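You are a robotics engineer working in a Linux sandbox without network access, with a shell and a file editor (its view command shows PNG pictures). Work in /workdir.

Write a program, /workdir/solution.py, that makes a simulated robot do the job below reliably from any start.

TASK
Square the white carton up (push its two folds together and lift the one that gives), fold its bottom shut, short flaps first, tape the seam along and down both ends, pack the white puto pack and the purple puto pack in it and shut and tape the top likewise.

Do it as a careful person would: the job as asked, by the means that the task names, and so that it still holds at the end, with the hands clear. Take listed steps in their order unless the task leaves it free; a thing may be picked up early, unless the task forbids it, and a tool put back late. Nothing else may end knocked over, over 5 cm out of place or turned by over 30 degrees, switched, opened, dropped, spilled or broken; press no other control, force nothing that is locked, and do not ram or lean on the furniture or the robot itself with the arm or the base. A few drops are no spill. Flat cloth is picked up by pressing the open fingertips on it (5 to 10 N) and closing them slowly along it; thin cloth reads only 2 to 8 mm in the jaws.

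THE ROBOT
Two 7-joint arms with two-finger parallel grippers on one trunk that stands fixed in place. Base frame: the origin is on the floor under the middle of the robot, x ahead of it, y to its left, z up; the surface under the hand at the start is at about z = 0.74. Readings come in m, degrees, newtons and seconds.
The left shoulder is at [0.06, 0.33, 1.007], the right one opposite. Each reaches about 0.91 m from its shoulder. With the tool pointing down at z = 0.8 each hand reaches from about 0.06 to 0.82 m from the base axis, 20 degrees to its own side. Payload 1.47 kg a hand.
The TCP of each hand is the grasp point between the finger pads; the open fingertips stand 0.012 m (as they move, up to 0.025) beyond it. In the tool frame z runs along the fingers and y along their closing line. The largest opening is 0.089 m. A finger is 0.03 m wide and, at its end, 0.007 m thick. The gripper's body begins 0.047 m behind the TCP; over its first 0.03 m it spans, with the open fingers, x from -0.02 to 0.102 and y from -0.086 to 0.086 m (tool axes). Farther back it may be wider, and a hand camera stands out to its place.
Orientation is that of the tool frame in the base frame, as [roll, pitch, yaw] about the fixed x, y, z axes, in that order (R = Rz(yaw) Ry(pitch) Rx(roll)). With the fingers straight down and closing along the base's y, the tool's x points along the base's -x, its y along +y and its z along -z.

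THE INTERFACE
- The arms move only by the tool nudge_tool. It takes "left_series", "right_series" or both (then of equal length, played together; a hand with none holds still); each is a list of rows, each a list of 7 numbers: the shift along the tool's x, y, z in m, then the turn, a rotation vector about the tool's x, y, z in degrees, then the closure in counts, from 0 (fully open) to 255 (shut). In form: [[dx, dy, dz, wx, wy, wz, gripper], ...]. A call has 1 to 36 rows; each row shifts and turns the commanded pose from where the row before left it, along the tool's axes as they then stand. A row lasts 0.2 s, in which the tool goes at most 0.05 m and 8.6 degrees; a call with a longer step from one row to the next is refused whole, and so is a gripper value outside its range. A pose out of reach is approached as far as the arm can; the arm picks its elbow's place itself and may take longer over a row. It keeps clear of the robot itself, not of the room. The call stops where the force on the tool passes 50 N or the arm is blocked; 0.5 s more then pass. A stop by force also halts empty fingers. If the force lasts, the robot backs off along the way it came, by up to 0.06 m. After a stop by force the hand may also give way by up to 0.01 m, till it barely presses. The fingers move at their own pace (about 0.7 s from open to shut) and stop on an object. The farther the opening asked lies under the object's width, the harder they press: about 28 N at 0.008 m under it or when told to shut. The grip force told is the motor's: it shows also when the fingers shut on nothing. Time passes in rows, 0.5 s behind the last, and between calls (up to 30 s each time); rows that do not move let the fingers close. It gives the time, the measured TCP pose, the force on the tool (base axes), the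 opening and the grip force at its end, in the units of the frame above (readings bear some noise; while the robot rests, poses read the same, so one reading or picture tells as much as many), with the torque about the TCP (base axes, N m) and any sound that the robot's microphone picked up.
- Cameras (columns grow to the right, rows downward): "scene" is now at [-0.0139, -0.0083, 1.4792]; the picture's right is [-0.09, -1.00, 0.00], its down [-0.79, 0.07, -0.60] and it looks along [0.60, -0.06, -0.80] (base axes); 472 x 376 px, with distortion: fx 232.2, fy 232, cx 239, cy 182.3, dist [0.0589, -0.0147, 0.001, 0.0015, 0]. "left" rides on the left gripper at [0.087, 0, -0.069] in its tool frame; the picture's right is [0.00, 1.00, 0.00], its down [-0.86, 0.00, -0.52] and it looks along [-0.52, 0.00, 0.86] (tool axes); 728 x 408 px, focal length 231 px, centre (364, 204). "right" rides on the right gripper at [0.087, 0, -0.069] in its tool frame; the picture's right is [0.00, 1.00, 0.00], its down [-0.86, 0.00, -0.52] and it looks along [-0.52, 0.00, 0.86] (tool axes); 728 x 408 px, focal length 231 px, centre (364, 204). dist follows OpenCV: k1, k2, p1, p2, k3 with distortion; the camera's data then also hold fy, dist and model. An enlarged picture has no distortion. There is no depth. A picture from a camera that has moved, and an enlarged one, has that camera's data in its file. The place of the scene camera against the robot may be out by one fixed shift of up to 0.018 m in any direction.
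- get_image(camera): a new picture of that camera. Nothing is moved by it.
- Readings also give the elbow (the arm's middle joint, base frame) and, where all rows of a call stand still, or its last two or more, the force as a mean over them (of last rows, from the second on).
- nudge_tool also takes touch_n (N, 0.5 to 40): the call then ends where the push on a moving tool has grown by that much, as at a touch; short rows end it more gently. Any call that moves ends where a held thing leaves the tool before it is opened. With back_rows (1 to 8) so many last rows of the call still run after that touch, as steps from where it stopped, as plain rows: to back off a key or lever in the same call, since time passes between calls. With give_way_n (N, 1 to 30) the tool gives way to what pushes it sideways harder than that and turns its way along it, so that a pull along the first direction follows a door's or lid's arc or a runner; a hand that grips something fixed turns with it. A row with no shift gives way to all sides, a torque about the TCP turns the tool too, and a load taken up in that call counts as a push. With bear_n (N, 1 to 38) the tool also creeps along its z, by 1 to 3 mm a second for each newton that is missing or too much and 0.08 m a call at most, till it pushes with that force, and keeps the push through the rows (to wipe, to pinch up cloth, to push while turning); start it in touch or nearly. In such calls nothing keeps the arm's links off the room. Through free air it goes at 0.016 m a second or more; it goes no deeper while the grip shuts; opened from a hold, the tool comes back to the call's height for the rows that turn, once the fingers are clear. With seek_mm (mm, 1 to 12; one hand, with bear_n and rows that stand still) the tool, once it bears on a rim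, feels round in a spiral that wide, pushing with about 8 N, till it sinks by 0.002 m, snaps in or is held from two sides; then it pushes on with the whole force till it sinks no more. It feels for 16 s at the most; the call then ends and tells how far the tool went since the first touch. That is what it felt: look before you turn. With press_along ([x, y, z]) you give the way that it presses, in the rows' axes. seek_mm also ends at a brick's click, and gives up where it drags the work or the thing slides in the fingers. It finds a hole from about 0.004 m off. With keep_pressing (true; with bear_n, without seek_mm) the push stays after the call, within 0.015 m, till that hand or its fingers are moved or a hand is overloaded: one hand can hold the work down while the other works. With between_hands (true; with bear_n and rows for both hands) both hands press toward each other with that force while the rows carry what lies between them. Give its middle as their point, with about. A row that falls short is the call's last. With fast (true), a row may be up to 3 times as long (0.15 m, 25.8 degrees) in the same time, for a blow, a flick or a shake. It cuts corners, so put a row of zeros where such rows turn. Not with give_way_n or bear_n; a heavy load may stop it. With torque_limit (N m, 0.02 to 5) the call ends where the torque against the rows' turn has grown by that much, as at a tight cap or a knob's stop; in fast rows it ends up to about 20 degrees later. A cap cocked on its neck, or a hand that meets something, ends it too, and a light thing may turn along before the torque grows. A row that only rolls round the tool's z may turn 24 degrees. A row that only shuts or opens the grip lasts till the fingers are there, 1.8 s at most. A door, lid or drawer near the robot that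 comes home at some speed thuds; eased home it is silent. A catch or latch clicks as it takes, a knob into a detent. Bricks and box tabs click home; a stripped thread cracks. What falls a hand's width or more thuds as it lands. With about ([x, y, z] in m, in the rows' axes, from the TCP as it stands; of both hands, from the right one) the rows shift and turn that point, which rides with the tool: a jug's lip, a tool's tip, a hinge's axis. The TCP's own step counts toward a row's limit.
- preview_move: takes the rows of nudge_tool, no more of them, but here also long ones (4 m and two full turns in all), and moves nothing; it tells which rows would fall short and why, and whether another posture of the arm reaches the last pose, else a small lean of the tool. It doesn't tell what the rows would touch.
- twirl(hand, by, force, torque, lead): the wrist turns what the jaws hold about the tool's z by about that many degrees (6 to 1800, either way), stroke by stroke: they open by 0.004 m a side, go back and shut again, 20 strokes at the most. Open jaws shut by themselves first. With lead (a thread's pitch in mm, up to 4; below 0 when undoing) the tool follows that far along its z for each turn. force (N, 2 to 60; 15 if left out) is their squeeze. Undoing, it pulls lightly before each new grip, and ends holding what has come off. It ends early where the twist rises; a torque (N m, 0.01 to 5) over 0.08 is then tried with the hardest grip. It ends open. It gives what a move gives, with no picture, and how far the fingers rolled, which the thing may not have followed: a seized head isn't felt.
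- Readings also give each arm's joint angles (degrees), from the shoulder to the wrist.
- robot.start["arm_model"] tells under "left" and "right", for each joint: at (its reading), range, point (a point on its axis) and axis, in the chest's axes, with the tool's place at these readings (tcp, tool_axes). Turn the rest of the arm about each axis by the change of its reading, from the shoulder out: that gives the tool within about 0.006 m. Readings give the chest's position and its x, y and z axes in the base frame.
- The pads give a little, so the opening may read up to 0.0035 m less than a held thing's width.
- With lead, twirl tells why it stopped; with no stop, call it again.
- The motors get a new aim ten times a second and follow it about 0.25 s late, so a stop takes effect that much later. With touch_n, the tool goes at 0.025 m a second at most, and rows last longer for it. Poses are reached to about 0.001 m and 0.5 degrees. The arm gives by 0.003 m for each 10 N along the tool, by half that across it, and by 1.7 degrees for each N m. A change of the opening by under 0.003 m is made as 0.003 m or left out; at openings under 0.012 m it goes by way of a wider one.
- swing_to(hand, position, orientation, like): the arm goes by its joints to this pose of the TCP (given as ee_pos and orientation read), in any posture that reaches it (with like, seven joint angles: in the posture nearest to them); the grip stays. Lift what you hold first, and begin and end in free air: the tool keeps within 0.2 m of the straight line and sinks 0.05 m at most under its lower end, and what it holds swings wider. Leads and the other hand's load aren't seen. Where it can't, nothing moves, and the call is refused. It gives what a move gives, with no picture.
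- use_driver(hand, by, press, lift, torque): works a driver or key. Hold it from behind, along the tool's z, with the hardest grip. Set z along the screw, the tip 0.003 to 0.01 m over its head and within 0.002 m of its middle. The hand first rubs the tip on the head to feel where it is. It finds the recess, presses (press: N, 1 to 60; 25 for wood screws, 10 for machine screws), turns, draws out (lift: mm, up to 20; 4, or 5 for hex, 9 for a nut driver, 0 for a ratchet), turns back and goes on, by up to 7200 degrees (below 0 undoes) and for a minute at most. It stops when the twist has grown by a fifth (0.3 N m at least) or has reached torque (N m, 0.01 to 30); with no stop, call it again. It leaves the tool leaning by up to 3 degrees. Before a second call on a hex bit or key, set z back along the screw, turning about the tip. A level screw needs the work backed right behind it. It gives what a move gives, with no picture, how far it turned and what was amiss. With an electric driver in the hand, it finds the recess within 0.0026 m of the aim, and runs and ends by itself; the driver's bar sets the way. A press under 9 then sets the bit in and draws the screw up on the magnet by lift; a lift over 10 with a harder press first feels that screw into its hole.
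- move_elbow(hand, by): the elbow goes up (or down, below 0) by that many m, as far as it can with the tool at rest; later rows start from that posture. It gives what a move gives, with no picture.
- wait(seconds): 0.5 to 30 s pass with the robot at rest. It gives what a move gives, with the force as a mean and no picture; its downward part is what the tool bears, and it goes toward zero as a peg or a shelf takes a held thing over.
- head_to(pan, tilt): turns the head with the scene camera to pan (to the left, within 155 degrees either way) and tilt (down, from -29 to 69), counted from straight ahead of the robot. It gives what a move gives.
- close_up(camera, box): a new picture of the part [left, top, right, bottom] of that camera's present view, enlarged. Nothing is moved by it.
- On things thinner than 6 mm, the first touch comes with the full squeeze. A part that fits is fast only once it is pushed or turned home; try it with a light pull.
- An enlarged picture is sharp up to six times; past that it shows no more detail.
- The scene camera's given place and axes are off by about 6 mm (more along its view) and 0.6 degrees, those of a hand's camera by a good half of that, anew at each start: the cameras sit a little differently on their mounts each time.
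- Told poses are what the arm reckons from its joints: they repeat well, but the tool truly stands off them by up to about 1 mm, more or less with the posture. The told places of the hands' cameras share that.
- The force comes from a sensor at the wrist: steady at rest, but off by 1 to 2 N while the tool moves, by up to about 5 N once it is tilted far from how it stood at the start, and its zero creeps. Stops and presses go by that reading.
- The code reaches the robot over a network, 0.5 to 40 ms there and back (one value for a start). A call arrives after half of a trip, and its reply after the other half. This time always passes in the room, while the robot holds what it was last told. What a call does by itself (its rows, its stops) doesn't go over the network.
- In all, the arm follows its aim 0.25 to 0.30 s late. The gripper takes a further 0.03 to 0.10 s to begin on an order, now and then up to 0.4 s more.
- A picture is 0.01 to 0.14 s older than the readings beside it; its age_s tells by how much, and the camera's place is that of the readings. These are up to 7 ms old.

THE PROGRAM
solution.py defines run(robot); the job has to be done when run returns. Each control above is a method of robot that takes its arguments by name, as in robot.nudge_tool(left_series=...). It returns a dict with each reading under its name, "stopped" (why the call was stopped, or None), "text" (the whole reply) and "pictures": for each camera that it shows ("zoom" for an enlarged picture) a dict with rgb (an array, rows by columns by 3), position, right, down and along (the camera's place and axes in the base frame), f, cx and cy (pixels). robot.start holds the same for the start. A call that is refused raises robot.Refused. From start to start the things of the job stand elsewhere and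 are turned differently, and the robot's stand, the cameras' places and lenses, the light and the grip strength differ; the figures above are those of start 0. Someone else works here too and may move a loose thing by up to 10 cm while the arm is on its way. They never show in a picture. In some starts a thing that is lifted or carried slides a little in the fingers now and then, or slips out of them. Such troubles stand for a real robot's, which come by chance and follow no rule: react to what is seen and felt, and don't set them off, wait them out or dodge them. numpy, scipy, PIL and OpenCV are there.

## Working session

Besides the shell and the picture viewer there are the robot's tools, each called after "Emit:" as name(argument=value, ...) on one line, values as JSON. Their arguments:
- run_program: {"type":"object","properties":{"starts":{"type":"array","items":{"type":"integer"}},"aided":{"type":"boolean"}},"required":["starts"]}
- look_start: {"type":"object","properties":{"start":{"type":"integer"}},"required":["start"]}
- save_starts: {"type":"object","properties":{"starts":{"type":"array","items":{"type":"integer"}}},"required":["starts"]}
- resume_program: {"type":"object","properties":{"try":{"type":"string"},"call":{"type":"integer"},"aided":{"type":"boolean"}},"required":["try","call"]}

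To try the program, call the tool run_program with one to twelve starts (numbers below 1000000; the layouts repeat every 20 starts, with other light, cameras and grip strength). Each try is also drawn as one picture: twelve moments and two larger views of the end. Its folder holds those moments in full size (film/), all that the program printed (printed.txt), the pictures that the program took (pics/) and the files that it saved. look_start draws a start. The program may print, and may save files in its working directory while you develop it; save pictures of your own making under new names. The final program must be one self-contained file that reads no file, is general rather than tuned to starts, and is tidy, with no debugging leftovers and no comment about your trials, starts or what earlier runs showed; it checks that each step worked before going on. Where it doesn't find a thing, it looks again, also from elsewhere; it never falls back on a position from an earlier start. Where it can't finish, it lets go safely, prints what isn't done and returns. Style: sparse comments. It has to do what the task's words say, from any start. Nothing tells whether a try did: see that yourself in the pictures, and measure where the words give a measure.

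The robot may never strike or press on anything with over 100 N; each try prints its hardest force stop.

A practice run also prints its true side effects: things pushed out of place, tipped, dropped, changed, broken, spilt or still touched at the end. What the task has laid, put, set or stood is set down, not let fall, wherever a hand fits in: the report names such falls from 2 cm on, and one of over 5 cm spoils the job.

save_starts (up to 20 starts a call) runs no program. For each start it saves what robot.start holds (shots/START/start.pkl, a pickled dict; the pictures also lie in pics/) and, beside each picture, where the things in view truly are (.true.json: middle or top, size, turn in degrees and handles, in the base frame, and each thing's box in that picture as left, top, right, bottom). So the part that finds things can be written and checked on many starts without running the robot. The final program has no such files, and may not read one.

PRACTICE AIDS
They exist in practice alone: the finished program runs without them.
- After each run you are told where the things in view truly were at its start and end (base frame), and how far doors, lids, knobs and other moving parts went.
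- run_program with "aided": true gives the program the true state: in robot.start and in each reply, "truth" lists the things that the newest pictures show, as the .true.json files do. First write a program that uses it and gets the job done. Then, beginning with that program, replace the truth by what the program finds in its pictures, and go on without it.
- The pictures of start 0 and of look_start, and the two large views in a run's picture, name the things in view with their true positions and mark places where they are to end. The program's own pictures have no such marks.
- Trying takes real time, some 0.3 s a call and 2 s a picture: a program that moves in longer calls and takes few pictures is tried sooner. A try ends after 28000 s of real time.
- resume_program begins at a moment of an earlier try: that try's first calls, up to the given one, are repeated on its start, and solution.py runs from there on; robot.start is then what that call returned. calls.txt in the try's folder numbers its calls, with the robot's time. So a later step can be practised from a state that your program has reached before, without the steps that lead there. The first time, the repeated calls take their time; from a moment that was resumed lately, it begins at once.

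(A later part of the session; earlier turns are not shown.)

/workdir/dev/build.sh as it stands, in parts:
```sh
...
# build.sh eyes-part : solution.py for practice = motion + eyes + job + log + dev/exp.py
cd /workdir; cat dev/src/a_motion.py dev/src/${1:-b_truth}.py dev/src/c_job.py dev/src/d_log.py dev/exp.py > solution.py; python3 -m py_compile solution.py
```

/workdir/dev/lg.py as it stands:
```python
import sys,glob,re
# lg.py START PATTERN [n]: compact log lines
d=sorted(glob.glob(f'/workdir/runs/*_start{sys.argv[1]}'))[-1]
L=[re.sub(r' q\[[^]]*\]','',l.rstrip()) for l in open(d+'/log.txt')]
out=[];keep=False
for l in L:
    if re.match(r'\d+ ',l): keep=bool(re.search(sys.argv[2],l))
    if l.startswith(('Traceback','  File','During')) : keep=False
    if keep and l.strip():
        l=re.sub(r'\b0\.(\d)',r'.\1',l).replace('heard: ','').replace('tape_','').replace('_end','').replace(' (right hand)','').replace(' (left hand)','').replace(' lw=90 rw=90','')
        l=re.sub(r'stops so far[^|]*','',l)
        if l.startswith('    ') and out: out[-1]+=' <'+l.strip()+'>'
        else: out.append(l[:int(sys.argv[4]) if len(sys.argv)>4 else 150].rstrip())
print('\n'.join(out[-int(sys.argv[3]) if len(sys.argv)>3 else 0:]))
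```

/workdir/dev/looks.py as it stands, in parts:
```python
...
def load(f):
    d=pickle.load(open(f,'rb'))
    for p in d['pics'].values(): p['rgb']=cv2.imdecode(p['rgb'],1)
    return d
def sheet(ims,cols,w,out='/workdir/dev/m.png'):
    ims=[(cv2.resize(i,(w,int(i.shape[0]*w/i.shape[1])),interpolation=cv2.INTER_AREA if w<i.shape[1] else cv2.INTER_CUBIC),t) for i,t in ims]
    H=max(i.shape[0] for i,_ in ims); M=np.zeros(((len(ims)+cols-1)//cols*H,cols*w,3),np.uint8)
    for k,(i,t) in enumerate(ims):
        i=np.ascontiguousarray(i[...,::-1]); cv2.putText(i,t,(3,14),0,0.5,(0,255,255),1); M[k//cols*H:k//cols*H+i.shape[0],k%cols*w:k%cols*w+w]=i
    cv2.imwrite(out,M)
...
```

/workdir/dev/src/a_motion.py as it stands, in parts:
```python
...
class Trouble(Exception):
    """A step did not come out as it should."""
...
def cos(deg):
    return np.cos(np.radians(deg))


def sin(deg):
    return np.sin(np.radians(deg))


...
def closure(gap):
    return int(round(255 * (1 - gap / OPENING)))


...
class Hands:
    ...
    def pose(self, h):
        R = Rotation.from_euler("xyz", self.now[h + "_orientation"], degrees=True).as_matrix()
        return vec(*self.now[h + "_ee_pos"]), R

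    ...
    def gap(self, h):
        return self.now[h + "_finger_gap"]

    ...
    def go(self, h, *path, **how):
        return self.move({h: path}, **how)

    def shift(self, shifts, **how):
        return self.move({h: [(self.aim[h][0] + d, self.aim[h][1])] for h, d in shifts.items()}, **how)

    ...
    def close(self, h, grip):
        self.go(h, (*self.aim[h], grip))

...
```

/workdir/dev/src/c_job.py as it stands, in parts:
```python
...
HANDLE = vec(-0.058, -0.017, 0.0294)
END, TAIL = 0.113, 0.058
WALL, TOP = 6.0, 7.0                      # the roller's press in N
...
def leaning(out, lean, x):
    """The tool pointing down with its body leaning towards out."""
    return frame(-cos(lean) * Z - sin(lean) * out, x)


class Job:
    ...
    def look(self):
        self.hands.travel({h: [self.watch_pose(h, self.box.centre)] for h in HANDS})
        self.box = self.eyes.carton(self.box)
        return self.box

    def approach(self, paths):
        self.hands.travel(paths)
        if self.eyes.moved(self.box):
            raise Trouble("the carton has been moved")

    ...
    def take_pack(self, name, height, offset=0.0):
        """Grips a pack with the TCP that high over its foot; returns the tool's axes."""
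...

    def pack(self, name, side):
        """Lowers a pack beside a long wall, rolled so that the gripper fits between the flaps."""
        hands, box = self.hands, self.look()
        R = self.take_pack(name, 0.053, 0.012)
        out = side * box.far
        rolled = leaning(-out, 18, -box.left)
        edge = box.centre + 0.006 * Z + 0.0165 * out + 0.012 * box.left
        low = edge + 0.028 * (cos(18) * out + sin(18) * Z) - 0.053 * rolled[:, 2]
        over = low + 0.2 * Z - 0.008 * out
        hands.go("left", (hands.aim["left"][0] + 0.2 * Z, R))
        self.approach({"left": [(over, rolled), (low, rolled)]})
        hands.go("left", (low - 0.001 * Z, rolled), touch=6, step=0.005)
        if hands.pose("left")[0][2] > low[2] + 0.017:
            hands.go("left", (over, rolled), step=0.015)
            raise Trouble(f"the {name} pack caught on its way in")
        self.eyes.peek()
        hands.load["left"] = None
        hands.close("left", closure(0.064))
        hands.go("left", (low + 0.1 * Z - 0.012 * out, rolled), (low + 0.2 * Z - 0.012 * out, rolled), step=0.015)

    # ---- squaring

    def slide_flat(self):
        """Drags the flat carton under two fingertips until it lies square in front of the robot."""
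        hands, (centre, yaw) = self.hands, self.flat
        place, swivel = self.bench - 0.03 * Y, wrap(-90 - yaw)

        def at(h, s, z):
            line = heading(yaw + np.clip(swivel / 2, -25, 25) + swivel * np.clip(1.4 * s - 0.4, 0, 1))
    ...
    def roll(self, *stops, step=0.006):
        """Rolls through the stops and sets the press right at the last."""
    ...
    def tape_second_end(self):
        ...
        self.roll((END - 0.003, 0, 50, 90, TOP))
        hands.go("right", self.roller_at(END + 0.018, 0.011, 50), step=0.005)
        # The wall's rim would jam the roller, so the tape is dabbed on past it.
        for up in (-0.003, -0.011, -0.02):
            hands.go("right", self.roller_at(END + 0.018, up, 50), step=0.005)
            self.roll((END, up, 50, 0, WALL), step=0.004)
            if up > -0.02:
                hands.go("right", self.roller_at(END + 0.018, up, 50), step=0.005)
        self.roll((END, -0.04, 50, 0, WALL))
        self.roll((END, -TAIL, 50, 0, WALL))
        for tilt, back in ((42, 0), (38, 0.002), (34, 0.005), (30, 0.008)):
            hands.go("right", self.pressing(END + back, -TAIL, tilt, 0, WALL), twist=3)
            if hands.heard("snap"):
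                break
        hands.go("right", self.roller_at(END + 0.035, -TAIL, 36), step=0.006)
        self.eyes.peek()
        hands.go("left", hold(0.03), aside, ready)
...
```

Emit:
run_program(starts=[31,22,26,29,32,34], aided=true)

```text
start 31: the program ran to its end; ended at 779 s after 476 calls; force stops 0; side effects: none; picture: runs/058_start31/film.png
truly, at the start (base frame, m): white carton middle [0.395, -0.126, 0.741], turned -111.0 degrees; white puto pack middle [0.432, 0.076, 0.762], turned 158.0 degrees; white carton inside top [0.353, -0.11, 0.818], turned -111.0 degrees; purple puto pack middle [0.459, 0.221, 0.762], turned 163.0 degrees; white carton front top flap middle [0.477, -0.158, 0.741], turned to 0.0 degrees (shut 90.0, open 0.0); white carton left top flap middle [0.486, -0.124, 0.748], turned to 0.0 degrees (shut 90.0, open 0.0); white carton back top flap middle [0.423, -0.298, 0.75], turned to 0.0 degrees (shut 90.0, open 0.0); white carton left wall middle [0.407, -0.094, 0.748], turned to 2.0 degrees (shut 90.0, open 0.0); carton leaflet middle [0.712, -0.129, 0.873], turned -74.0 degrees; white carton back wall middle [0.341, -0.266, 0.75], turned to 178.0 degrees (shut 90.0, open 0.0); white carton left bottom flap middle [0.329, -0.063, 0.748], turned to 0.0 degrees (shut 90.0, open 0.0); white carton front bottom flap middle [0.313, -0.095, 0.741], turned to 0.0 degrees (shut 90.0, open 0.0); steamer cloth middle [0.722, 0.315, 0.767], its own corners [[0.644, 0.368, 0.743], [0.611, 0.264, 0.742], [0.756, 0.244, 0.74], [0.75, 0.453, 0.787]], 25% lying open; white carton back bottom flap middle [0.259, -0.234, 0.75], turned to 0.0 degrees (shut 90.0, open 0.0); red tape gun middle [0.492, -0.549,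 0.769], turned 20.0 degrees
truly, at the end (base frame, m): white carton middle [0.487, -0.16, 0.791], turned -90.0 degrees; white carton right top flap middle [0.41, -0.234, 0.838], turned to 89.9 degrees (shut 90.0, open 0.0); white carton left top flap middle [0.41, -0.086, 0.838], turned to 89.9 degrees (shut 90.0, open 0.0); white carton right wall middle [0.41, -0.272, 0.791], turned to 89.9 degrees (shut 90.0, open 0.0); white carton left wall middle [0.41, -0.048, 0.791], turned to 89.9 degrees (shut 90.0, open 0.0); red tape gun middle [0.492, -0.549, 0.769], turned 20.0 degrees; white carton back top flap middle [0.372, -0.16, 0.841], turned to 90.1 degrees (shut 90.0, open 0.0); white carton front top flap middle [0.449, -0.16, 0.841], turned to 90.2 degrees (shut 90.0, open 0.0); white carton back wall middle [0.334, -0.16, 0.791], turned to 90.1 degrees (shut 90.0, open 0.0)
truly, parts that move: white carton front top flap turns from 90 (shut) to 0 (open) degrees: 0 at the start, -1.9 to 90.3 on the way, 90.2 at the end; white carton left top flap turns from 90 (shut) to 0 (open) degrees: 0 at the start, 0 to 114.6 on the way, 89.9 at the end; white carton back top flap turns from 90 (shut) to 0 (open) degrees: 0 at the start, -3.3 to 90.3 on the way, 90.1 at the end; white carton left wall turns from 90 (shut) to 0 (open) degrees: 2 at the start, 2 to 134.9 on the way, 89.9 at the end; white carton back wall turns from 90 (shut) to 0 (open) degrees: 178 at the start, 45.1 to 178 on the way, 90.1 at the end; white carton left bottom flap turns from 90 (shut) to 0 (open) degrees: 0 at the start, 0 to 113.4 on the way, 89.7 at the end; white carton front bottom flap turns from 90 (shut) to 0 (open) degrees: 0 at the start, 0 to 90.3 on the way, 90 at the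 end; white carton back bottom flap turns from 90 (shut) to 0 (open) degrees: 0 at the start, 0 to 90.3 on the way, 90 at the end

start 22: the program ran to its end; ended at 707 s after 426 calls; force stops 0; side effects: none; picture: runs/058_start22/film.png
truly, at the start (base frame, m): white carton middle [0.415, -0.238, 0.741], turned -117.0 degrees; white puto pack middle [0.467, -0.045, 0.762], turned -7.0 degrees; white carton inside top [0.375, -0.218, 0.818], turned -117.0 degrees; purple puto pack middle [0.381, 0.123, 0.762], turned 143.0 degrees; red tape gun middle [0.48, -0.55, 0.769], turned 9.0 degrees; white carton back top flap middle [0.424, -0.412, 0.75], turned to 0.0 degrees (shut 90.0, open 0.0); white carton back wall middle [0.346, -0.372, 0.75], turned to 178.0 degrees (shut 90.0, open 0.0); white carton front top flap middle [0.493, -0.279, 0.741], turned to 0.0 degrees (shut 90.0, open 0.0); white carton left top flap middle [0.506, -0.246, 0.748], turned to 0.0 degrees (shut 90.0, open 0.0); white carton back bottom flap middle [0.268, -0.331, 0.75], turned to 0.0 degrees (shut 90.0, open 0.0); white carton left wall middle [0.431, -0.207, 0.748], turned to 2.0 degrees (shut 90.0, open 0.0); white carton left bottom flap middle [0.356, -0.168, 0.748], turned to 0.0 degrees (shut 90.0, open 0.0); carton leaflet middle [0.715, -0.232, 0.873], turned -88.0 degrees; white carton front bottom flap middle [0.337, -0.198, 0.741], turned to 0.0 degrees (shut 90.0, open 0.0)
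truly, at the end (base frame, m): white carton middle [0.487, -0.16, 0.791], turned -90.0 degrees; white carton right top flap middle [0.41, -0.233, 0.838], turned to 89.9 degrees (shut 90.0, open 0.0); white carton left top flap middle [0.41, -0.086, 0.838], turned to 89.9 degrees (shut 90.0, open 0.0); white carton right wall middle [0.41, -0.271, 0.791], turned to 89.9 degrees (shut 90.0, open 0.0); white carton left wall middle [0.41, -0.048, 0.791], turned to 89.9 degrees (shut 90.0, open 0.0); red tape gun middle [0.492, -0.55, 0.769], turned 5.0 degrees; white carton back top flap middle [0.372, -0.16, 0.841], turned to 90.1 degrees (shut 90.0, open 0.0); white carton front top flap middle [0.449, -0.16, 0.841], turned to 90.2 degrees (shut 90.0, open 0.0); white carton back wall middle [0.334, -0.16, 0.791], turned to 90.1 degrees (shut 90.0, open 0.0); carton leaflet middle [0.715, -0.232, 0.873], turned -88.0 degrees
truly, parts that move: white carton back top flap turns from 90 (shut) to 0 (open) degrees: 0 at the start, -3.9 to 90.3 on the way, 90.1 at the end; white carton back wall turns from 90 (shut) to 0 (open) degrees: 178 at the start, 45.3 to 178 on the way, 90.1 at the end; white carton front top flap turns from 90 (shut) to 0 (open) degrees: 0 at the start, -1.8 to 90.3 on the way, 90.2 at the end; white carton left top flap turns from 90 (shut) to 0 (open) degrees: 0 at the start, 0 to 115 on the way, 89.9 at the end; white carton back bottom flap turns from 90 (shut) to 0 (open) degrees: 0 at the start, -0.1 to 90.3 on the way, 90 at the end; white carton left wall turns from 90 (shut) to 0 (open) degrees: 2 at the start, 2 to 134.7 on the way, 89.9 at the end; white carton left bottom flap turns from 90 (shut) to 0 (open) degrees: 0 at the start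, 0 to 112.1 on the way, 89.7 at the end; white carton front bottom flap turns from 90 (shut) to 0 (open) degrees: 0 at the start, 0 to 90.3 on the way, 90 at the end

start 26: the program ran to its end; ended at 731 s after 452 calls; force stops 0; side effects: none; picture: runs/058_start26/film.png
truly, at the start (base frame, m): white carton middle [0.516, -0.015, 0.741], turned -90.0 degrees; white puto pack middle [0.546, 0.17, 0.762], turned -2.0 degrees; white carton inside top [0.471, -0.015, 0.818], turned -90.0 degrees; purple puto pack middle [0.616, 0.321, 0.762], turned -161.0 degrees; white carton back bottom flap middle [0.428, -0.165, 0.75], turned to 0.0 degrees (shut 90.0, open 0.0); white carton back wall middle [0.516, -0.165, 0.75], turned to 178.0 degrees (shut 90.0, open 0.0); white carton front bottom flap middle [0.428, -0.015, 0.741], turned to 0.0 degrees (shut 90.0, open 0.0); white carton left bottom flap middle [0.431, 0.02, 0.748], turned to 0.0 degrees (shut 90.0, open 0.0); white carton left wall middle [0.516, 0.02, 0.748], turned to 2.0 degrees (shut 90.0, open 0.0); white carton back top flap middle [0.604, -0.165, 0.75], turned to 0.0 degrees (shut 90.0, open 0.0); white carton front top flap middle [0.604, -0.015, 0.741], turned to 0.0 degrees (shut 90.0, open 0.0); white carton left top flap middle [0.601, 0.02, 0.748], turned to 0.0 degrees (shut 90.0, open 0.0); red tape gun middle [0.54, -0.416, 0.769], turned 10.0 degrees
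truly, at the end (base frame, m): white carton middle [0.574, -0.163, 0.791], turned -90.0 degrees; white carton right top flap middle [0.497, -0.236, 0.838], turned to 90.0 degrees (shut 90.0, open 0.0); white carton left top flap middle [0.498, -0.088, 0.838], turned to 90.0 degrees (shut 90.0, open 0.0); red tape gun middle [0.54, -0.417, 0.769], turned 10.0 degrees; white carton right wall middle [0.497, -0.274, 0.791], turned to 90.0 degrees (shut 90.0, open 0.0); white carton left wall middle [0.498, -0.05, 0.791], turned to 90.0 degrees (shut 90.0, open 0.0); white carton front top flap middle [0.536, -0.162, 0.841], turned to 90.3 degrees (shut 90.0, open 0.0); white carton back top flap middle [0.459, -0.162, 0.841], turned to 90.0 degrees (shut 90.0, open 0.0); white carton back wall middle [0.421, -0.162, 0.791], turned to 90.0 degrees (shut 90.0, open 0.0)
truly, parts that move: white carton back bottom flap turns from 90 (shut) to 0 (open) degrees: 0 at the start, 0 to 90.3 on the way, 90 at the end; white carton back wall turns from 90 (shut) to 0 (open) degrees: 178 at the start, 45.2 to 178 on the way, 90 at the end; white carton front bottom flap turns from 90 (shut) to 0 (open) degrees: 0 at the start, 0 to 90.3 on the way, 90 at the end; white carton left bottom flap turns from 90 (shut) to 0 (open) degrees: 0 at the start, 0 to 114.7 on the way, 89.7 at the end; white carton left wall turns from 90 (shut) to 0 (open) degrees: 2 at the start, 2 to 134.8 on the way, 90 at the end; white carton back top flap turns from 90 (shut) to 0 (open) degrees: 0 at the start, -3.1 to 90.3 on the way, 90 at the end; white carton front top flap turns from 90 (shut) to 0 (open) degrees: 0 at the start, -1.5 to 90.3 on the way, 90.3 at the end; white carton left top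 flap turns from 90 (shut) to 0 (open) degrees: 0 at the start, 0 to 113.9 on the way, 90 at the end

start 29: the program ran to its end; ended at 639 s after 414 calls; force stops 0; side effects: none; picture: runs/058_start29/film.png
truly, at the start (base frame, m): white carton middle [0.582, -0.168, 0.741], turned -84.0 degrees; white puto pack middle [0.572, 0.013, 0.762], turned -11.0 degrees; white carton inside top [0.537, -0.173, 0.818], turned -84.0 degrees; purple puto pack middle [0.514, 0.165, 0.762], turned 20.0 degrees; white carton back bottom flap middle [0.511, -0.327, 0.75], turned to 0.0 degrees (shut 90.0, open 0.0); white carton front bottom flap middle [0.494, -0.178, 0.741], turned to 0.0 degrees (shut 90.0, open 0.0); white carton left bottom flap middle [0.494, -0.143, 0.748], turned to 0.0 degrees (shut 90.0, open 0.0); white carton left wall middle [0.578, -0.133, 0.748], turned to 2.0 degrees (shut 90.0, open 0.0); white carton back wall middle [0.598, -0.317, 0.75], turned to 178.0 degrees (shut 90.0, open 0.0); white carton left top flap middle [0.662, -0.124, 0.748], turned to 0.0 degrees (shut 90.0, open 0.0); white carton front top flap middle [0.669, -0.159, 0.741], turned to 0.0 degrees (shut 90.0, open 0.0); white carton back top flap middle [0.686, -0.307, 0.75], turned to 0.0 degrees (shut 90.0, open 0.0)
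truly, at the end (base frame, m): white puto pack middle [0.496, 0.341, 0.762], turned 1.0 degrees; purple puto pack middle [0.45, 0.482, 0.762], turned 0.0 degrees; white carton left top flap middle [0.405, 0.137, 0.896], turned to -1.3 degrees (shut 90.0, open 0.0); white carton front top flap middle [0.53, 0.102, 0.856], turned to 0.7 degrees (shut 90.0, open 0.0); white carton left wall middle [0.372, 0.103, 0.826], turned to 89.7 degrees (shut 90.0, open 0.0); white carton back top flap middle [0.441, 0.015, 0.941], turned to 2.2 degrees (shut 90.0, open 0.0); white carton left bottom flap middle [0.379, 0.057, 0.786], turned to 87.6 degrees (shut 90.0, open 0.0); white carton right top flap middle [0.562, -0.023, 0.896], turned to -0.0 degrees (shut 90.0, open 0.0); white carton back wall middle [0.405, -0.021, 0.869], turned to 90.3 degrees (shut 90.0, open 0.0); white carton front bottom flap middle [0.447, 0.022, 0.741], turned to 55.6 degrees (shut 90.0, open 0.0); red tape gun middle [0.564, -0.569, 0.769], turned 5.0 degrees; white carton back bottom flap middle [0.392, -0.033, 0.792], turned to 51.3 degrees (shut 90.0, open 0.0); white carton right wall middle [0.528, -0.056, 0.826], turned to 89.7 degrees (shut 90.0, open 0.0); white carton right bottom flap middle [0.481, -0.048, 0.786], turned to 87.3 degrees (shut 90.0, open 0.0)
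truly, parts that move: white carton back bottom flap turns from 90 (shut) to 0 (open) degrees: 0 at the start, 0 to 90.3 on the way, 51.3 at the end; white carton front bottom flap turns from 90 (shut) to 0 (open) degrees: 0 at the start, 0 to 90.3 on the way, 55.6 at the end; white carton left bottom flap turns from 90 (shut) to 0 (open) degrees: 0 at the start, 0 to 120.4 on the way, 87.6 at the end; white carton left wall turns from 90 (shut) to 0 (open) degrees: 2 at the start, 2 to 135 on the way, 89.7 at the end; white carton back wall turns from 90 (shut) to 0 (open) degrees: 178 at the start, 45 to 178 on the way, 90.3 at the end; white carton left top flap turns from 90 (shut) to 0 (open) degrees: 0 at the start, -1.3 to 1.5 on the way, -1.3 at the end; white carton front top flap turns from 90 (shut) to 0 (open) degrees: 0 at the start, -1.8 to 2.2 on the way, 0.7 at the end; white carton back top flap turns from 90 (shut) to 0 (open) degrees: 0 at the start, -0.1 to 12.1 on the way, 2.2 at the end
FAILED Trouble('the white pack caught on its way in') ['run:840', 'run:875', 'whole:821', 'attempt:796', 'pack:449']

start 32: the program ran to its end; ended at 802 s after 487 calls; force stops 0; side effects: none; picture: runs/058_start32/film.png
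truly, at the start (base frame, m): white carton middle [0.404, -0.139, 0.741], turned -100.0 degrees; white puto pack middle [0.425, 0.05, 0.762], turned -3.0 degrees; white carton inside top [0.36, -0.131, 0.818], turned -100.0 degrees; purple puto pack middle [0.471, 0.225, 0.762], turned 129.0 degrees; white carton front top flap middle [0.49, -0.154, 0.741], turned to 0.0 degrees (shut 90.0, open 0.0); white carton left top flap middle [0.493, -0.119, 0.748], turned to 0.0 degrees (shut 90.0, open 0.0); white carton back top flap middle [0.464, -0.302, 0.75], turned to 0.0 degrees (shut 90.0, open 0.0); carton leaflet middle [0.71, -0.187, 0.873], turned -92.0 degrees; white carton left wall middle [0.41, -0.104, 0.748], turned to 2.0 degrees (shut 90.0, open 0.0); white carton back wall middle [0.377, -0.286, 0.75], turned to 178.0 degrees (shut 90.0, open 0.0); white carton front bottom flap middle [0.317, -0.123, 0.741], turned to 0.0 degrees (shut 90.0, open 0.0); white carton left bottom flap middle [0.327, -0.089, 0.748], turned to 0.0 degrees (shut 90.0, open 0.0); white carton back bottom flap middle [0.291, -0.271, 0.75], turned to 0.0 degrees (shut 90.0, open 0.0); steamer cloth middle [0.772, 0.315, 0.767], its own corners [[0.694, 0.368, 0.743], [0.661, 0.264, 0.742], [0.806, 0.244, 0.74], [0.8, 0.453, 0.787]], 25% lying open; red tape gun middle [0.504, -0.55, 0.769], turned 29.0 degrees
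truly, at the end (base frame, m): white carton middle [0.487, -0.16, 0.791], turned -90.0 degrees; white carton right top flap middle [0.41, -0.233, 0.838], turned to 89.9 degrees (shut 90.0, open 0.0); white carton left top flap middle [0.41, -0.086, 0.838], turned to 89.9 degrees (shut 90.0, open 0.0); white carton right wall middle [0.41, -0.271, 0.791], turned to 89.9 degrees (shut 90.0, open 0.0); white carton left wall middle [0.41, -0.048, 0.791], turned to 89.9 degrees (shut 90.0, open 0.0); red tape gun middle [0.504, -0.55, 0.769], turned 29.0 degrees; white carton back top flap middle [0.372, -0.16, 0.841], turned to 90.1 degrees (shut 90.0, open 0.0); white carton front top flap middle [0.449, -0.16, 0.841], turned to 90.2 degrees (shut 90.0, open 0.0); white carton back wall middle [0.334, -0.159, 0.791], turned to 90.1 degrees (shut 90.0, open 0.0)
truly, parts that move: white carton front top flap turns from 90 (shut) to 0 (open) degrees: 0 at the start, -1.7 to 90.3 on the way, 90.2 at the end; white carton left top flap turns from 90 (shut) to 0 (open) degrees: 0 at the start, 0 to 115.4 on the way, 89.9 at the end; white carton back top flap turns from 90 (shut) to 0 (open) degrees: 0 at the start, -3 to 90.3 on the way, 90.1 at the end; white carton left wall turns from 90 (shut) to 0 (open) degrees: 2 at the start, 2 to 135 on the way, 89.9 at the end; white carton back wall turns from 90 (shut) to 0 (open) degrees: 178 at the start, 45 to 178 on the way, 90.1 at the end; white carton front bottom flap turns from 90 (shut) to 0 (open) degrees: 0 at the start, 0 to 90.3 on the way, 90 at the end; white carton left bottom flap turns from 90 (shut) to 0 (open) degrees: 0 at the start, 0 to 116.2 on the way, 89.7 at the end; white carton back bottom flap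 turns from 90 (shut) to 0 (open) degrees: 0 at the start, 0 to 90.3 on the way, 90 at the end

start 34: the program ran to its end; ended at 788 s after 480 calls; force stops 0; side effects: none; picture: runs/058_start34/film.png
truly, at the start (base frame, m): white puto pack middle [0.502, -0.014, 0.762], turned -31.0 degrees; white carton inside top [0.319, -0.3, 0.818], turned -16.0 degrees; purple puto pack middle [0.39, 0.118, 0.762], turned -1.0 degrees; white carton back bottom flap middle [0.451, -0.383, 0.75], turned to 0.0 degrees (shut 90.0, open 0.0); white carton back wall middle [0.476, -0.299, 0.75], turned to 178.0 degrees (shut 90.0, open 0.0); white carton front bottom flap middle [0.307, -0.342, 0.741], turned to 0.0 degrees (shut 90.0, open 0.0); red tape gun middle [0.383, -0.612, 0.769], turned 16.0 degrees; white carton back top flap middle [0.5, -0.215, 0.75], turned to 0.0 degrees (shut 90.0, open 0.0); white carton left bottom flap middle [0.274, -0.329, 0.748], turned to 0.0 degrees (shut 90.0, open 0.0); white carton left wall middle [0.298, -0.247, 0.748], turned to 2.0 degrees (shut 90.0, open 0.0); white carton front top flap middle [0.356, -0.173, 0.741], turned to 0.0 degrees (shut 90.0, open 0.0); white carton left top flap middle [0.322, -0.166, 0.748], turned to 0.0 degrees (shut 90.0, open 0.0); carton leaflet middle [0.761, -0.111, 0.873], turned -102.0 degrees
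truly, at the end (base frame, m): white carton middle [0.487, -0.16, 0.791], turned -90.0 degrees; white carton right top flap middle [0.41, -0.234, 0.838], turned to 89.9 degrees (shut 90.0, open 0.0); white carton left top flap middle [0.41, -0.087, 0.838], turned to 89.9 degrees (shut 90.0, open 0.0); white carton right wall middle [0.41, -0.272, 0.791], turned to 89.9 degrees (shut 90.0, open 0.0); white carton left wall middle [0.41, -0.049, 0.791], turned to 89.9 degrees (shut 90.0, open 0.0); white carton back top flap middle [0.372, -0.16, 0.841], turned to 90.1 degrees (shut 90.0, open 0.0); white carton front top flap middle [0.449, -0.16, 0.841], turned to 90.2 degrees (shut 90.0, open 0.0); red tape gun middle [0.383, -0.611, 0.769], turned 15.0 degrees; white carton back wall middle [0.334, -0.16, 0.791], turned to 90.1 degrees (shut 90.0, open 0.0)
truly, parts that move: white carton back bottom flap turns from 90 (shut) to 0 (open) degrees: 0 at the start, -0.2 to 90.3 on the way, 90 at the end; white carton back wall turns from 90 (shut) to 0 (open) degrees: 178 at the start, 45.2 to 178 on the way, 90.1 at the end; white carton front bottom flap turns from 90 (shut) to 0 (open) degrees: 0 at the start, 0 to 90.3 on the way, 90 at the end; white carton back top flap turns from 90 (shut) to 0 (open) degrees: 0 at the start, -3.4 to 90.3 on the way, 90.1 at the end; white carton left bottom flap turns from 90 (shut) to 0 (open) degrees: 0 at the start, 0 to 120.4 on the way, 89.7 at the end; white carton left wall turns from 90 (shut) to 0 (open) degrees: 2 at the start, 2 to 134.8 on the way, 89.9 at the end; white carton front top flap turns from 90 (shut) to 0 (open) degrees: 0 at the start, -1.9 to 90.3 on the way, 90.2 at the end; white carton left top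 flap turns from 90 (shut) to 0 (open) degrees: 0 at the start, 0 to 112.9 on the way, 89.9 at the end
```

```bash
cd /workdir && cat > dev/ev.sh <<'E'
#!/bin/bash
# ev.sh RUN : troubles, sounds and in-hand poses of each start
for d in /workdir/runs/$1_start*; do echo "== ${d##*/}"; grep -E "^[a-z_]+: |heard: [^r]|held \[|STALE|Trouble" $d/log.txt | sed 's/ q\[[^]]*\]//; s/\b0\./\./g; s/ [rl]\[[^]]*\]//; s/!! heard://; s/  */ /g' | cut -c1-${2:-110} | tr '\n' ';' | sed 's/; held/ H/g'; echo; done
E
chmod +x dev/ev.sh; dev/ev.sh 058
```

```text
== 058_start22
 held [.001 .001 .034] .0 5 H [.002 .001 .03 ] 59.0 91;343 tape_second_end:758 F[.4 5.9 -.1] e[-2 4 6] snap  H [.003 .001 .03 ] .0 2 H [.002 .001 .031] .0 0 H [.001 . .031] 77.0 91;617 roll:700 F[-.5 -5.5 -.5] snap, rip ;675 tape_second_end:758 F[.5 5.5 -.7] e[-1 3 0] snap  H [.002 .001 .03 ] .0 1;
== 058_start26
 held [.001 . .035] .0 6 H [.002 . .032] 124.0 88;351 tape_second_end:758 F[.4 5.9 -.4] e[-3 5 6] snap  H [.003 . .03 ] .0 2 H [. . .035] .0 6;STALE H [.001 . .032] 119.0 89;625 roll:700 F[0 -5.2 -.2] e[-0 -2 -1] snap, rip ;684 roll:700 F[-.2 5.6 2.2] e[-0 6 10] snap, rip ;685 tape_second_end:758 F[.4 5 .3] e[-1 6 9] snap  H [.004 .001 .03 ] .0 1;
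== 058_start29
 held [ .002 -.001 .003] .0 15 H [.005 .001 .002] 11.0 105;tape: the roller doesn't bear on the carton H [ .011 -. -.003] .0 17 H [ .003 -.001 .024] .0 4 H [.002 .002 .023] 31.0 95;448 tape_second_end:758 F[.3 5.9 .3] e[-2 6 9] snap  H [ .004 -. .025] .0 5;pack: the carton has been moved;pack: the carton has been moved;pack: the carton has been moved;pack: the white pack caught on its way in; raise Trouble(f"the {name} pack caught on its way in");<run_path>.Trouble: the white pack caught on its way in;
== 058_start31
 held [.001 . .03 ] .0 1 H [.001 .001 .03 ] 65.0 91;354 tape_second_end:758 F[.8 6.1 .6] e[-4 4 2] snap  H [ .002 -. .03 ] .0 1;pack: the purple pack caught on its way in H [.002 .001 .03 ] .0 1 H [.001 . .03 ] 67.0 91;672 roll:700 F[-.5 -4.9 -.3] snap, rip ;733 tape_second_end:758 F[-.1 5.8 1.3] e[-3 5 1] snap  H [.003 . .03 ] .0 1;
== 058_start32
 held [.002 . .032] .0 0 H [.001 . .032] 103.0 89;351 tape_second_end:758 F[1.1 5.4 0 ] e[-0 5 7] snap  H [.002 . .031] .0 1;pack: the white pack caught on its way in;pack: the white pack caught on its way in H [.001 .001 .032] .0 0 H [.001 . .031] 76.0 91;700 roll:700 F[0 -5.2 -.8] e[-0 -2 -1] snap, rip ;754 roll:700 F[0 6.2 1.6] e[-1 3 1] snap, rip ;756 tape_second_end:758 F[.3 5.2 -.5] e[-1 3 0] snap  H [.001 .001 .03 ] .0 1;
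== 058_start34
park: missed the white pack H [.002 .001 .031] .0 1 H [ .001 -. .03 ] 66.0 91;368 tape_second_end:758 F[.6 5.4 -.7] e[-2 5 7] snap  H [.003 .001 .031] .0 1;pack: the purple pack caught on its way in H [-. .001 .03 ] .0 1 H [ . -. .029] 68.0 91;681 roll:700 F[-.2 -5 0 ] snap, rip ;738 roll:700 F[.1 6 2.3] e[-1 6 8] snap, rip ;739 tape_second_end:758 F[.4 6.2 1 ] e[-1 5 7] snap  H [.001 .001 .029] .0 2;
```

```bash
cd /workdir && for s in 31 32 34 22; do python3 dev/lg.py $s ' pack:' 30 110 | grep -E "touch|pack:44[0-9] "; echo; done | head -50; python3 dev/lg.py 34 'take_pack|set_pack|back_off' 60 150 | head -24; python3 dev/lg.py 22 'roll|first' 200 110 | grep -B3 -A2 "snap, rip"
```

```text
439 pack:444 l[.367 .34 .993] F[-.4 -.2 -1.6]
452 pack:446 l[.44 -.078 .806] F[-.2 .2 0 ]
471 pack:444 l[.369 .48 .993] F[.2 .3 -1.5]
483 pack:446 l[.389 -.075 .822] F[.2 .1 .1] row 19: touch
486 pack:448 l[.395 -.076 1.004] F[0 0 -.3]
512 pack:444 l[.38 .48 .993] F[.4 0 -1.9]
525 pack:446 l[.385 -.075 .822] F[.4 -.4 1.7] row 19: touch

435 pack:444 l[.369 .341 .993] F[.1 .4 -2.2]
447 pack:446 l[.438 -.078 .852] F[.1 -.9 1.1] row 13: touch
450 pack:448 l[.431 -.08 1.004] F[.1 -.1 0 ]
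474 pack:444 l[.38 .34 .992] F[.3 -.1 -2 ]
486 pack:446 l[.439 -.078 .849] F[.1 .4 -1.1] row 14: touch
488 pack:448 l[.432 -.078 1.007] F[0 .1 -.2]
512 pack:444 l[.392 .339 .993] F[-.5 .1 -1.6]
525 pack:446 l[.44 -.078 .806] F[.4 -.3 3.2]
542 pack:444 l[.369 .478 .994] F[.5 -.4 -1.7]
555 pack:446 l[.388 -.077 .818] F[.4 .1 .2] row 19: touch

452 pack:444 l[.369 .34 .993] F[.3 -.3 -1 ]
466 pack:446 l[.439 -.077 .806] F[-.1 -.3 .8]
485 pack:444 l[.367 .479 .993] F[.4 -.2 -2.2]
496 pack:446 l[.388 -.075 .851] F[.8 -.1 0 ] row 13: touch
499 pack:448 l[.394 -.076 1.004] F[.2 -.4 0 ]
524 pack:444 l[.381 .479 .993] F[-.5 .3 -1.9]
536 pack:446 l[.388 -.076 .817] F[.4 -.2 -.3] row 20: touch

427 pack:444 l[.367 .34 .993] F[.3 -.2 -2 ]
440 pack:446 l[.44 -.079 .806] F[-.2 -.1 .2]
459 pack:444 l[.369 .48 .993] F[0 -.1 -1.7]
472 pack:446 l[.389 -.075 .817] F[.8 -1 1.3] row 20: touch

29 take_pack:404 l[.39 .117 .91 ] F[-.2 0 0 ] <purple puto pack [.39, .118, .762] -1.0 0>
30 take_pack:411 l[.39 .118 .82 ] F[-.6 -.1 -.7]
32 take_pack:412 l[.39 .118 .771] F[0 .2 -.3]
34 take_pack:414 l[.39 .118 .771] F[.1 .7 -.2]
38 set_pack:424 l[.38 .48 .791] F[-.5 -.3 -1.9]
40 set_pack:425 l[.38 .479 .771] F[.2 .3 -.6] row 5: touch
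41 set_pack:427 l[.38 .479 .771] F[.2 -.1 0 ]
42 set_pack:428 l[.38 .48 .911] F[.5 .3 -.2]
46 take_pack:404 l[.503 -.015 .909] F[.3 .3 .1] <white puto pack [.502, -.014, .762] -31.0 0>
47 take_pack:411 l[.502 -.014 .82 ] F[-.3 -.9 .3]
49 take_pack:412 l[.502 -.014 .771] F[-.3 -.3 -.4]
50 take_pack:414 l[.502 -.014 .77 ] F[-.4 0 -.2]
park: missed the white pack
52 back_off:786 l[.501 -.013 .8 ] F[-.3 -.2 -.3]
54 back_off:787 l[.504 .016 1.079] F[-.2 0 -.9]
55 back_off:786 r[.432 -.634 1.06 ] F[.3 -.3 -.7]
56 back_off:787 r[.432 -.664 1.08 ] F[.4 -.2 -.4]
58 take_pack:404 l[.502 -.014 .911] F[-.2 -.3 .7] <white puto pack [.555, .06, .762] -32.0 0>
60 take_pack:404 l[.555 .059 .91 ] F[.4 -.3 -.6] <white puto pack [.555, .06, .762] -32.0 0>
62 take_pack:411 l[.555 .06 .82 ] F[.2 0 -.1]
64 take_pack:412 l[.555 .06 .77 ] F[-.6 .7 -.2]
65 take_pack:414 l[.555 .06 .77 ] F[-.4 .2 -.8]
69 set_pack:424 l[.379 .341 .791] F[-.7 .1 -2.1]
71 set_pack:425 l[.381 .34 .771] F[-.1 .4 -1.7] row 5: touch
612 first:717 SW r[.41 -.347 1.101] F[0 -.7 -4.9] <held [.001 0.    .031] 77.0 91>
614 first:719 r[.409 -.342 .984] F[.3 0 -4.1]
616 roll:700 r[.41 -.316 .985] F[-.2 -5.8 .3] !! rip
617 roll:700 r[.41 -.316 1.012] F[-.5 -5.5 -.5] !! snap, rip
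619 roll:700 r[.41 -.315 1.034] F[-.2 -5.9 -.8] !! rip
621 roll:700 r[.41 -.307 1.052] F[-.6 -6 4.4] e[0 -2 2] !! rip
--
668 roll:700 r[.409 .092 .992] F[.5 5.5 .8] e[-1 3 1]
671 roll:700 r[.409 .092 .983] F[.8 4.8 -.2] e[-1 3 1] !! rip
672 roll:700 r[.408 .092 .964] F[-.1 5.2 1.6] e[-2 3 1]
674 roll:700 r[.408 .092 .946] F[.2 5.7 2.4] e[-2 3 2] !! rip, snap, rip
```

```bash
cd /workdir && python3 - <<'E'
import sys; sys.path.insert(0,'dev')
from looks import *
g=lambda i:np.clip(i*(130/i.mean()),0,255).astype(np.uint8)
ims=[]
for s in (22,26,31,32,34):
    A=load(sorted(glob.glob(f'runs/058_start{s}/look*.pkl'))[-1])
    ims+=[(g(A['pics'][c]['rgb'][140:210,305:425]),f'{s} {c}') for c in('left','right')]
for f in sorted(glob.glob('runs/058_start29/look*.pkl')):
    L=load(f)
    if L['label']=='held' : ims.append((L['pics']['right']['rgb'],f[-7:-4]))
    if L['label']=='carton' and 440<L['now']['time']<500: ims.append((L['pics']['left']['rgb'],f[-7:-4]))
sheet(ims,4,364)
E
```

```text
(no output)
```

View /workdir/dev/m.png

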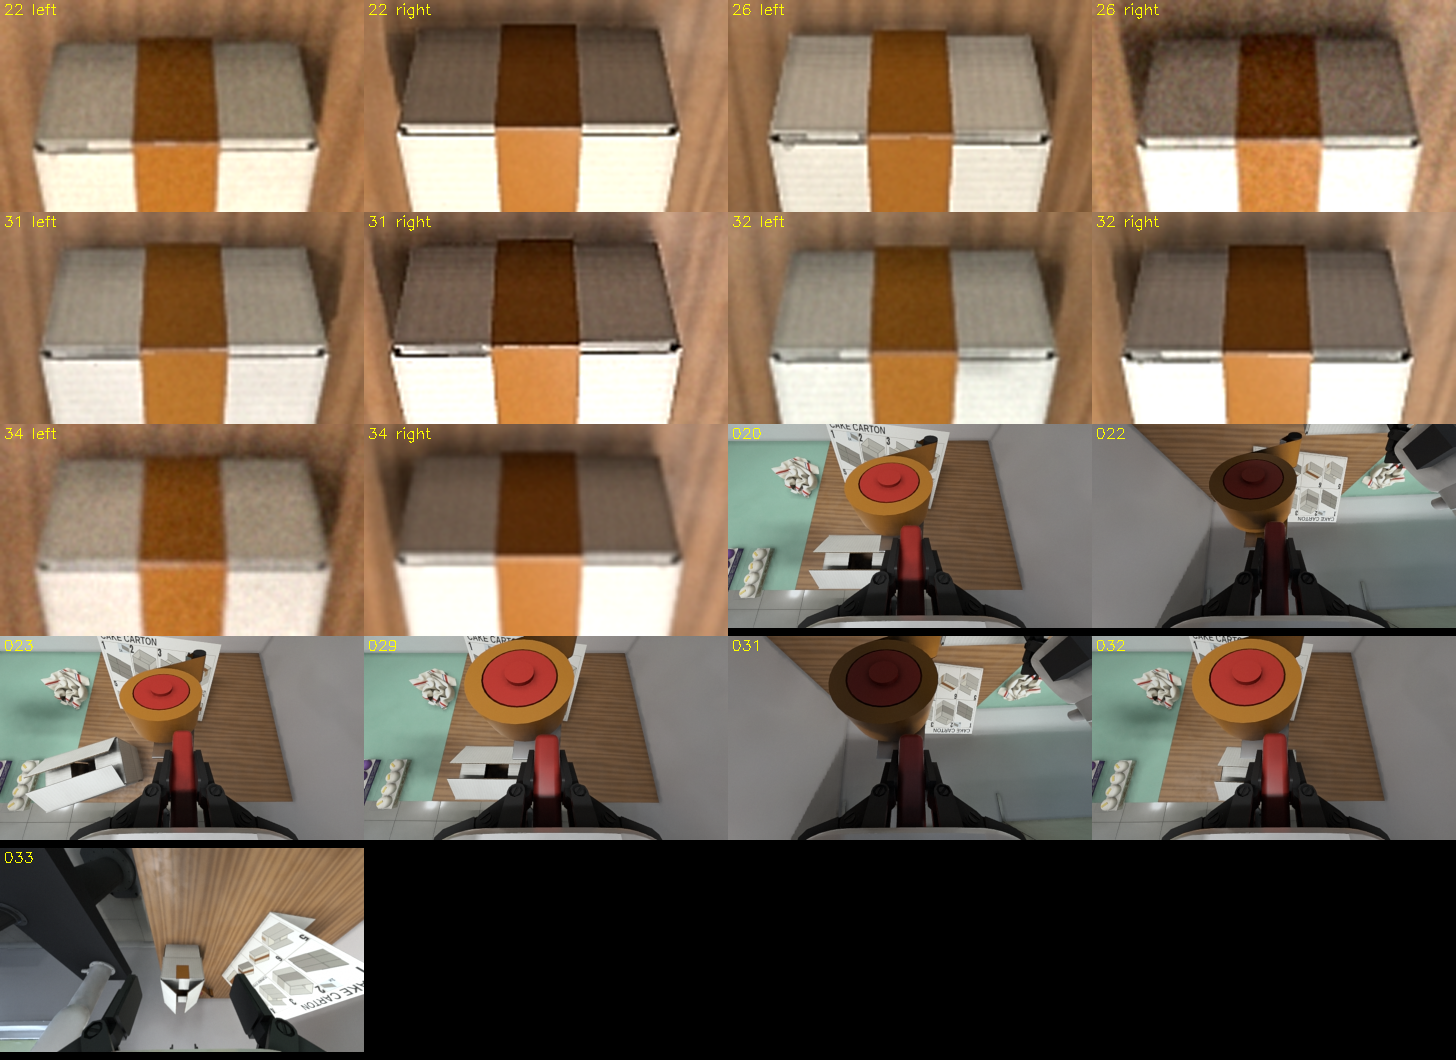

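```bash
cd /workdir
python3 - <<'E'
s=open('dev/src/c_job.py').read()
a=s.index("    def pack(self, name, side):"); b=s.index("    # ---- squaring")
s=s[:a]+'''    def pack(self, name, side):
        """Lowers a pack beside a long wall, rolled and weaving so that the gripper passes between the flaps."""
        hands, box = self.hands, self.look()
        R = self.take_pack(name, 0.053, 0.012)
        out = side * box.far
        rolled = leaning(-out, 18, -box.left)
        edge = box.centre + 0.006 * Z + 0.0165 * out + 0.012 * box.left
        low = edge + 0.028 * (cos(18) * out + sin(18) * Z) - 0.053 * rolled[:, 2]
        way = [(low + up * Z - inward * out, rolled)
               for up, inward in ((0.2, 0.007), (0.075, 0.007), (0.06, 0.014), (0.03, 0.014), (0.018, 0.002), (-0.001, 0))]
        hands.go("left", (hands.aim["left"][0] + 0.2 * Z, R))
        self.approach({"left": way})
        hands.go("left", *way[1:], touch=6, step=0.005)
        if hands.pose("left")[0][2] > low[2] + 0.02:
            hands.go("left", way[1], way[0], step=0.015)
            raise Trouble(f"the {name} pack caught on its way in")
        hands.load["left"] = None
        hands.close("left", closure(0.064))
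        hands.shift({"left": 0.008 * Z})
        # The lower finger pushes the pack against the wall while the other passes over its lid.
        hands.close("left", closure(0.033))
        if hands.gap("left") > 0.04:
            hands.close("left", closure(0.064))
        hands.go("left", way[3], way[2], way[0], step=0.015)

'''+s[b:]
s=s.replace("END, TAIL = 0.113, 0.058","END, TAIL = 0.113, 0.051").replace("self.roll((END, -0.04, 50","self.roll((END, -0.036, 50")
open('dev/src/c_job.py','w').write(s)
E
python3 dev/looks.py 058_start31 3 485 1 2r 3l 4l 5 7 8 >/dev/null
```

```text
(no output)
```

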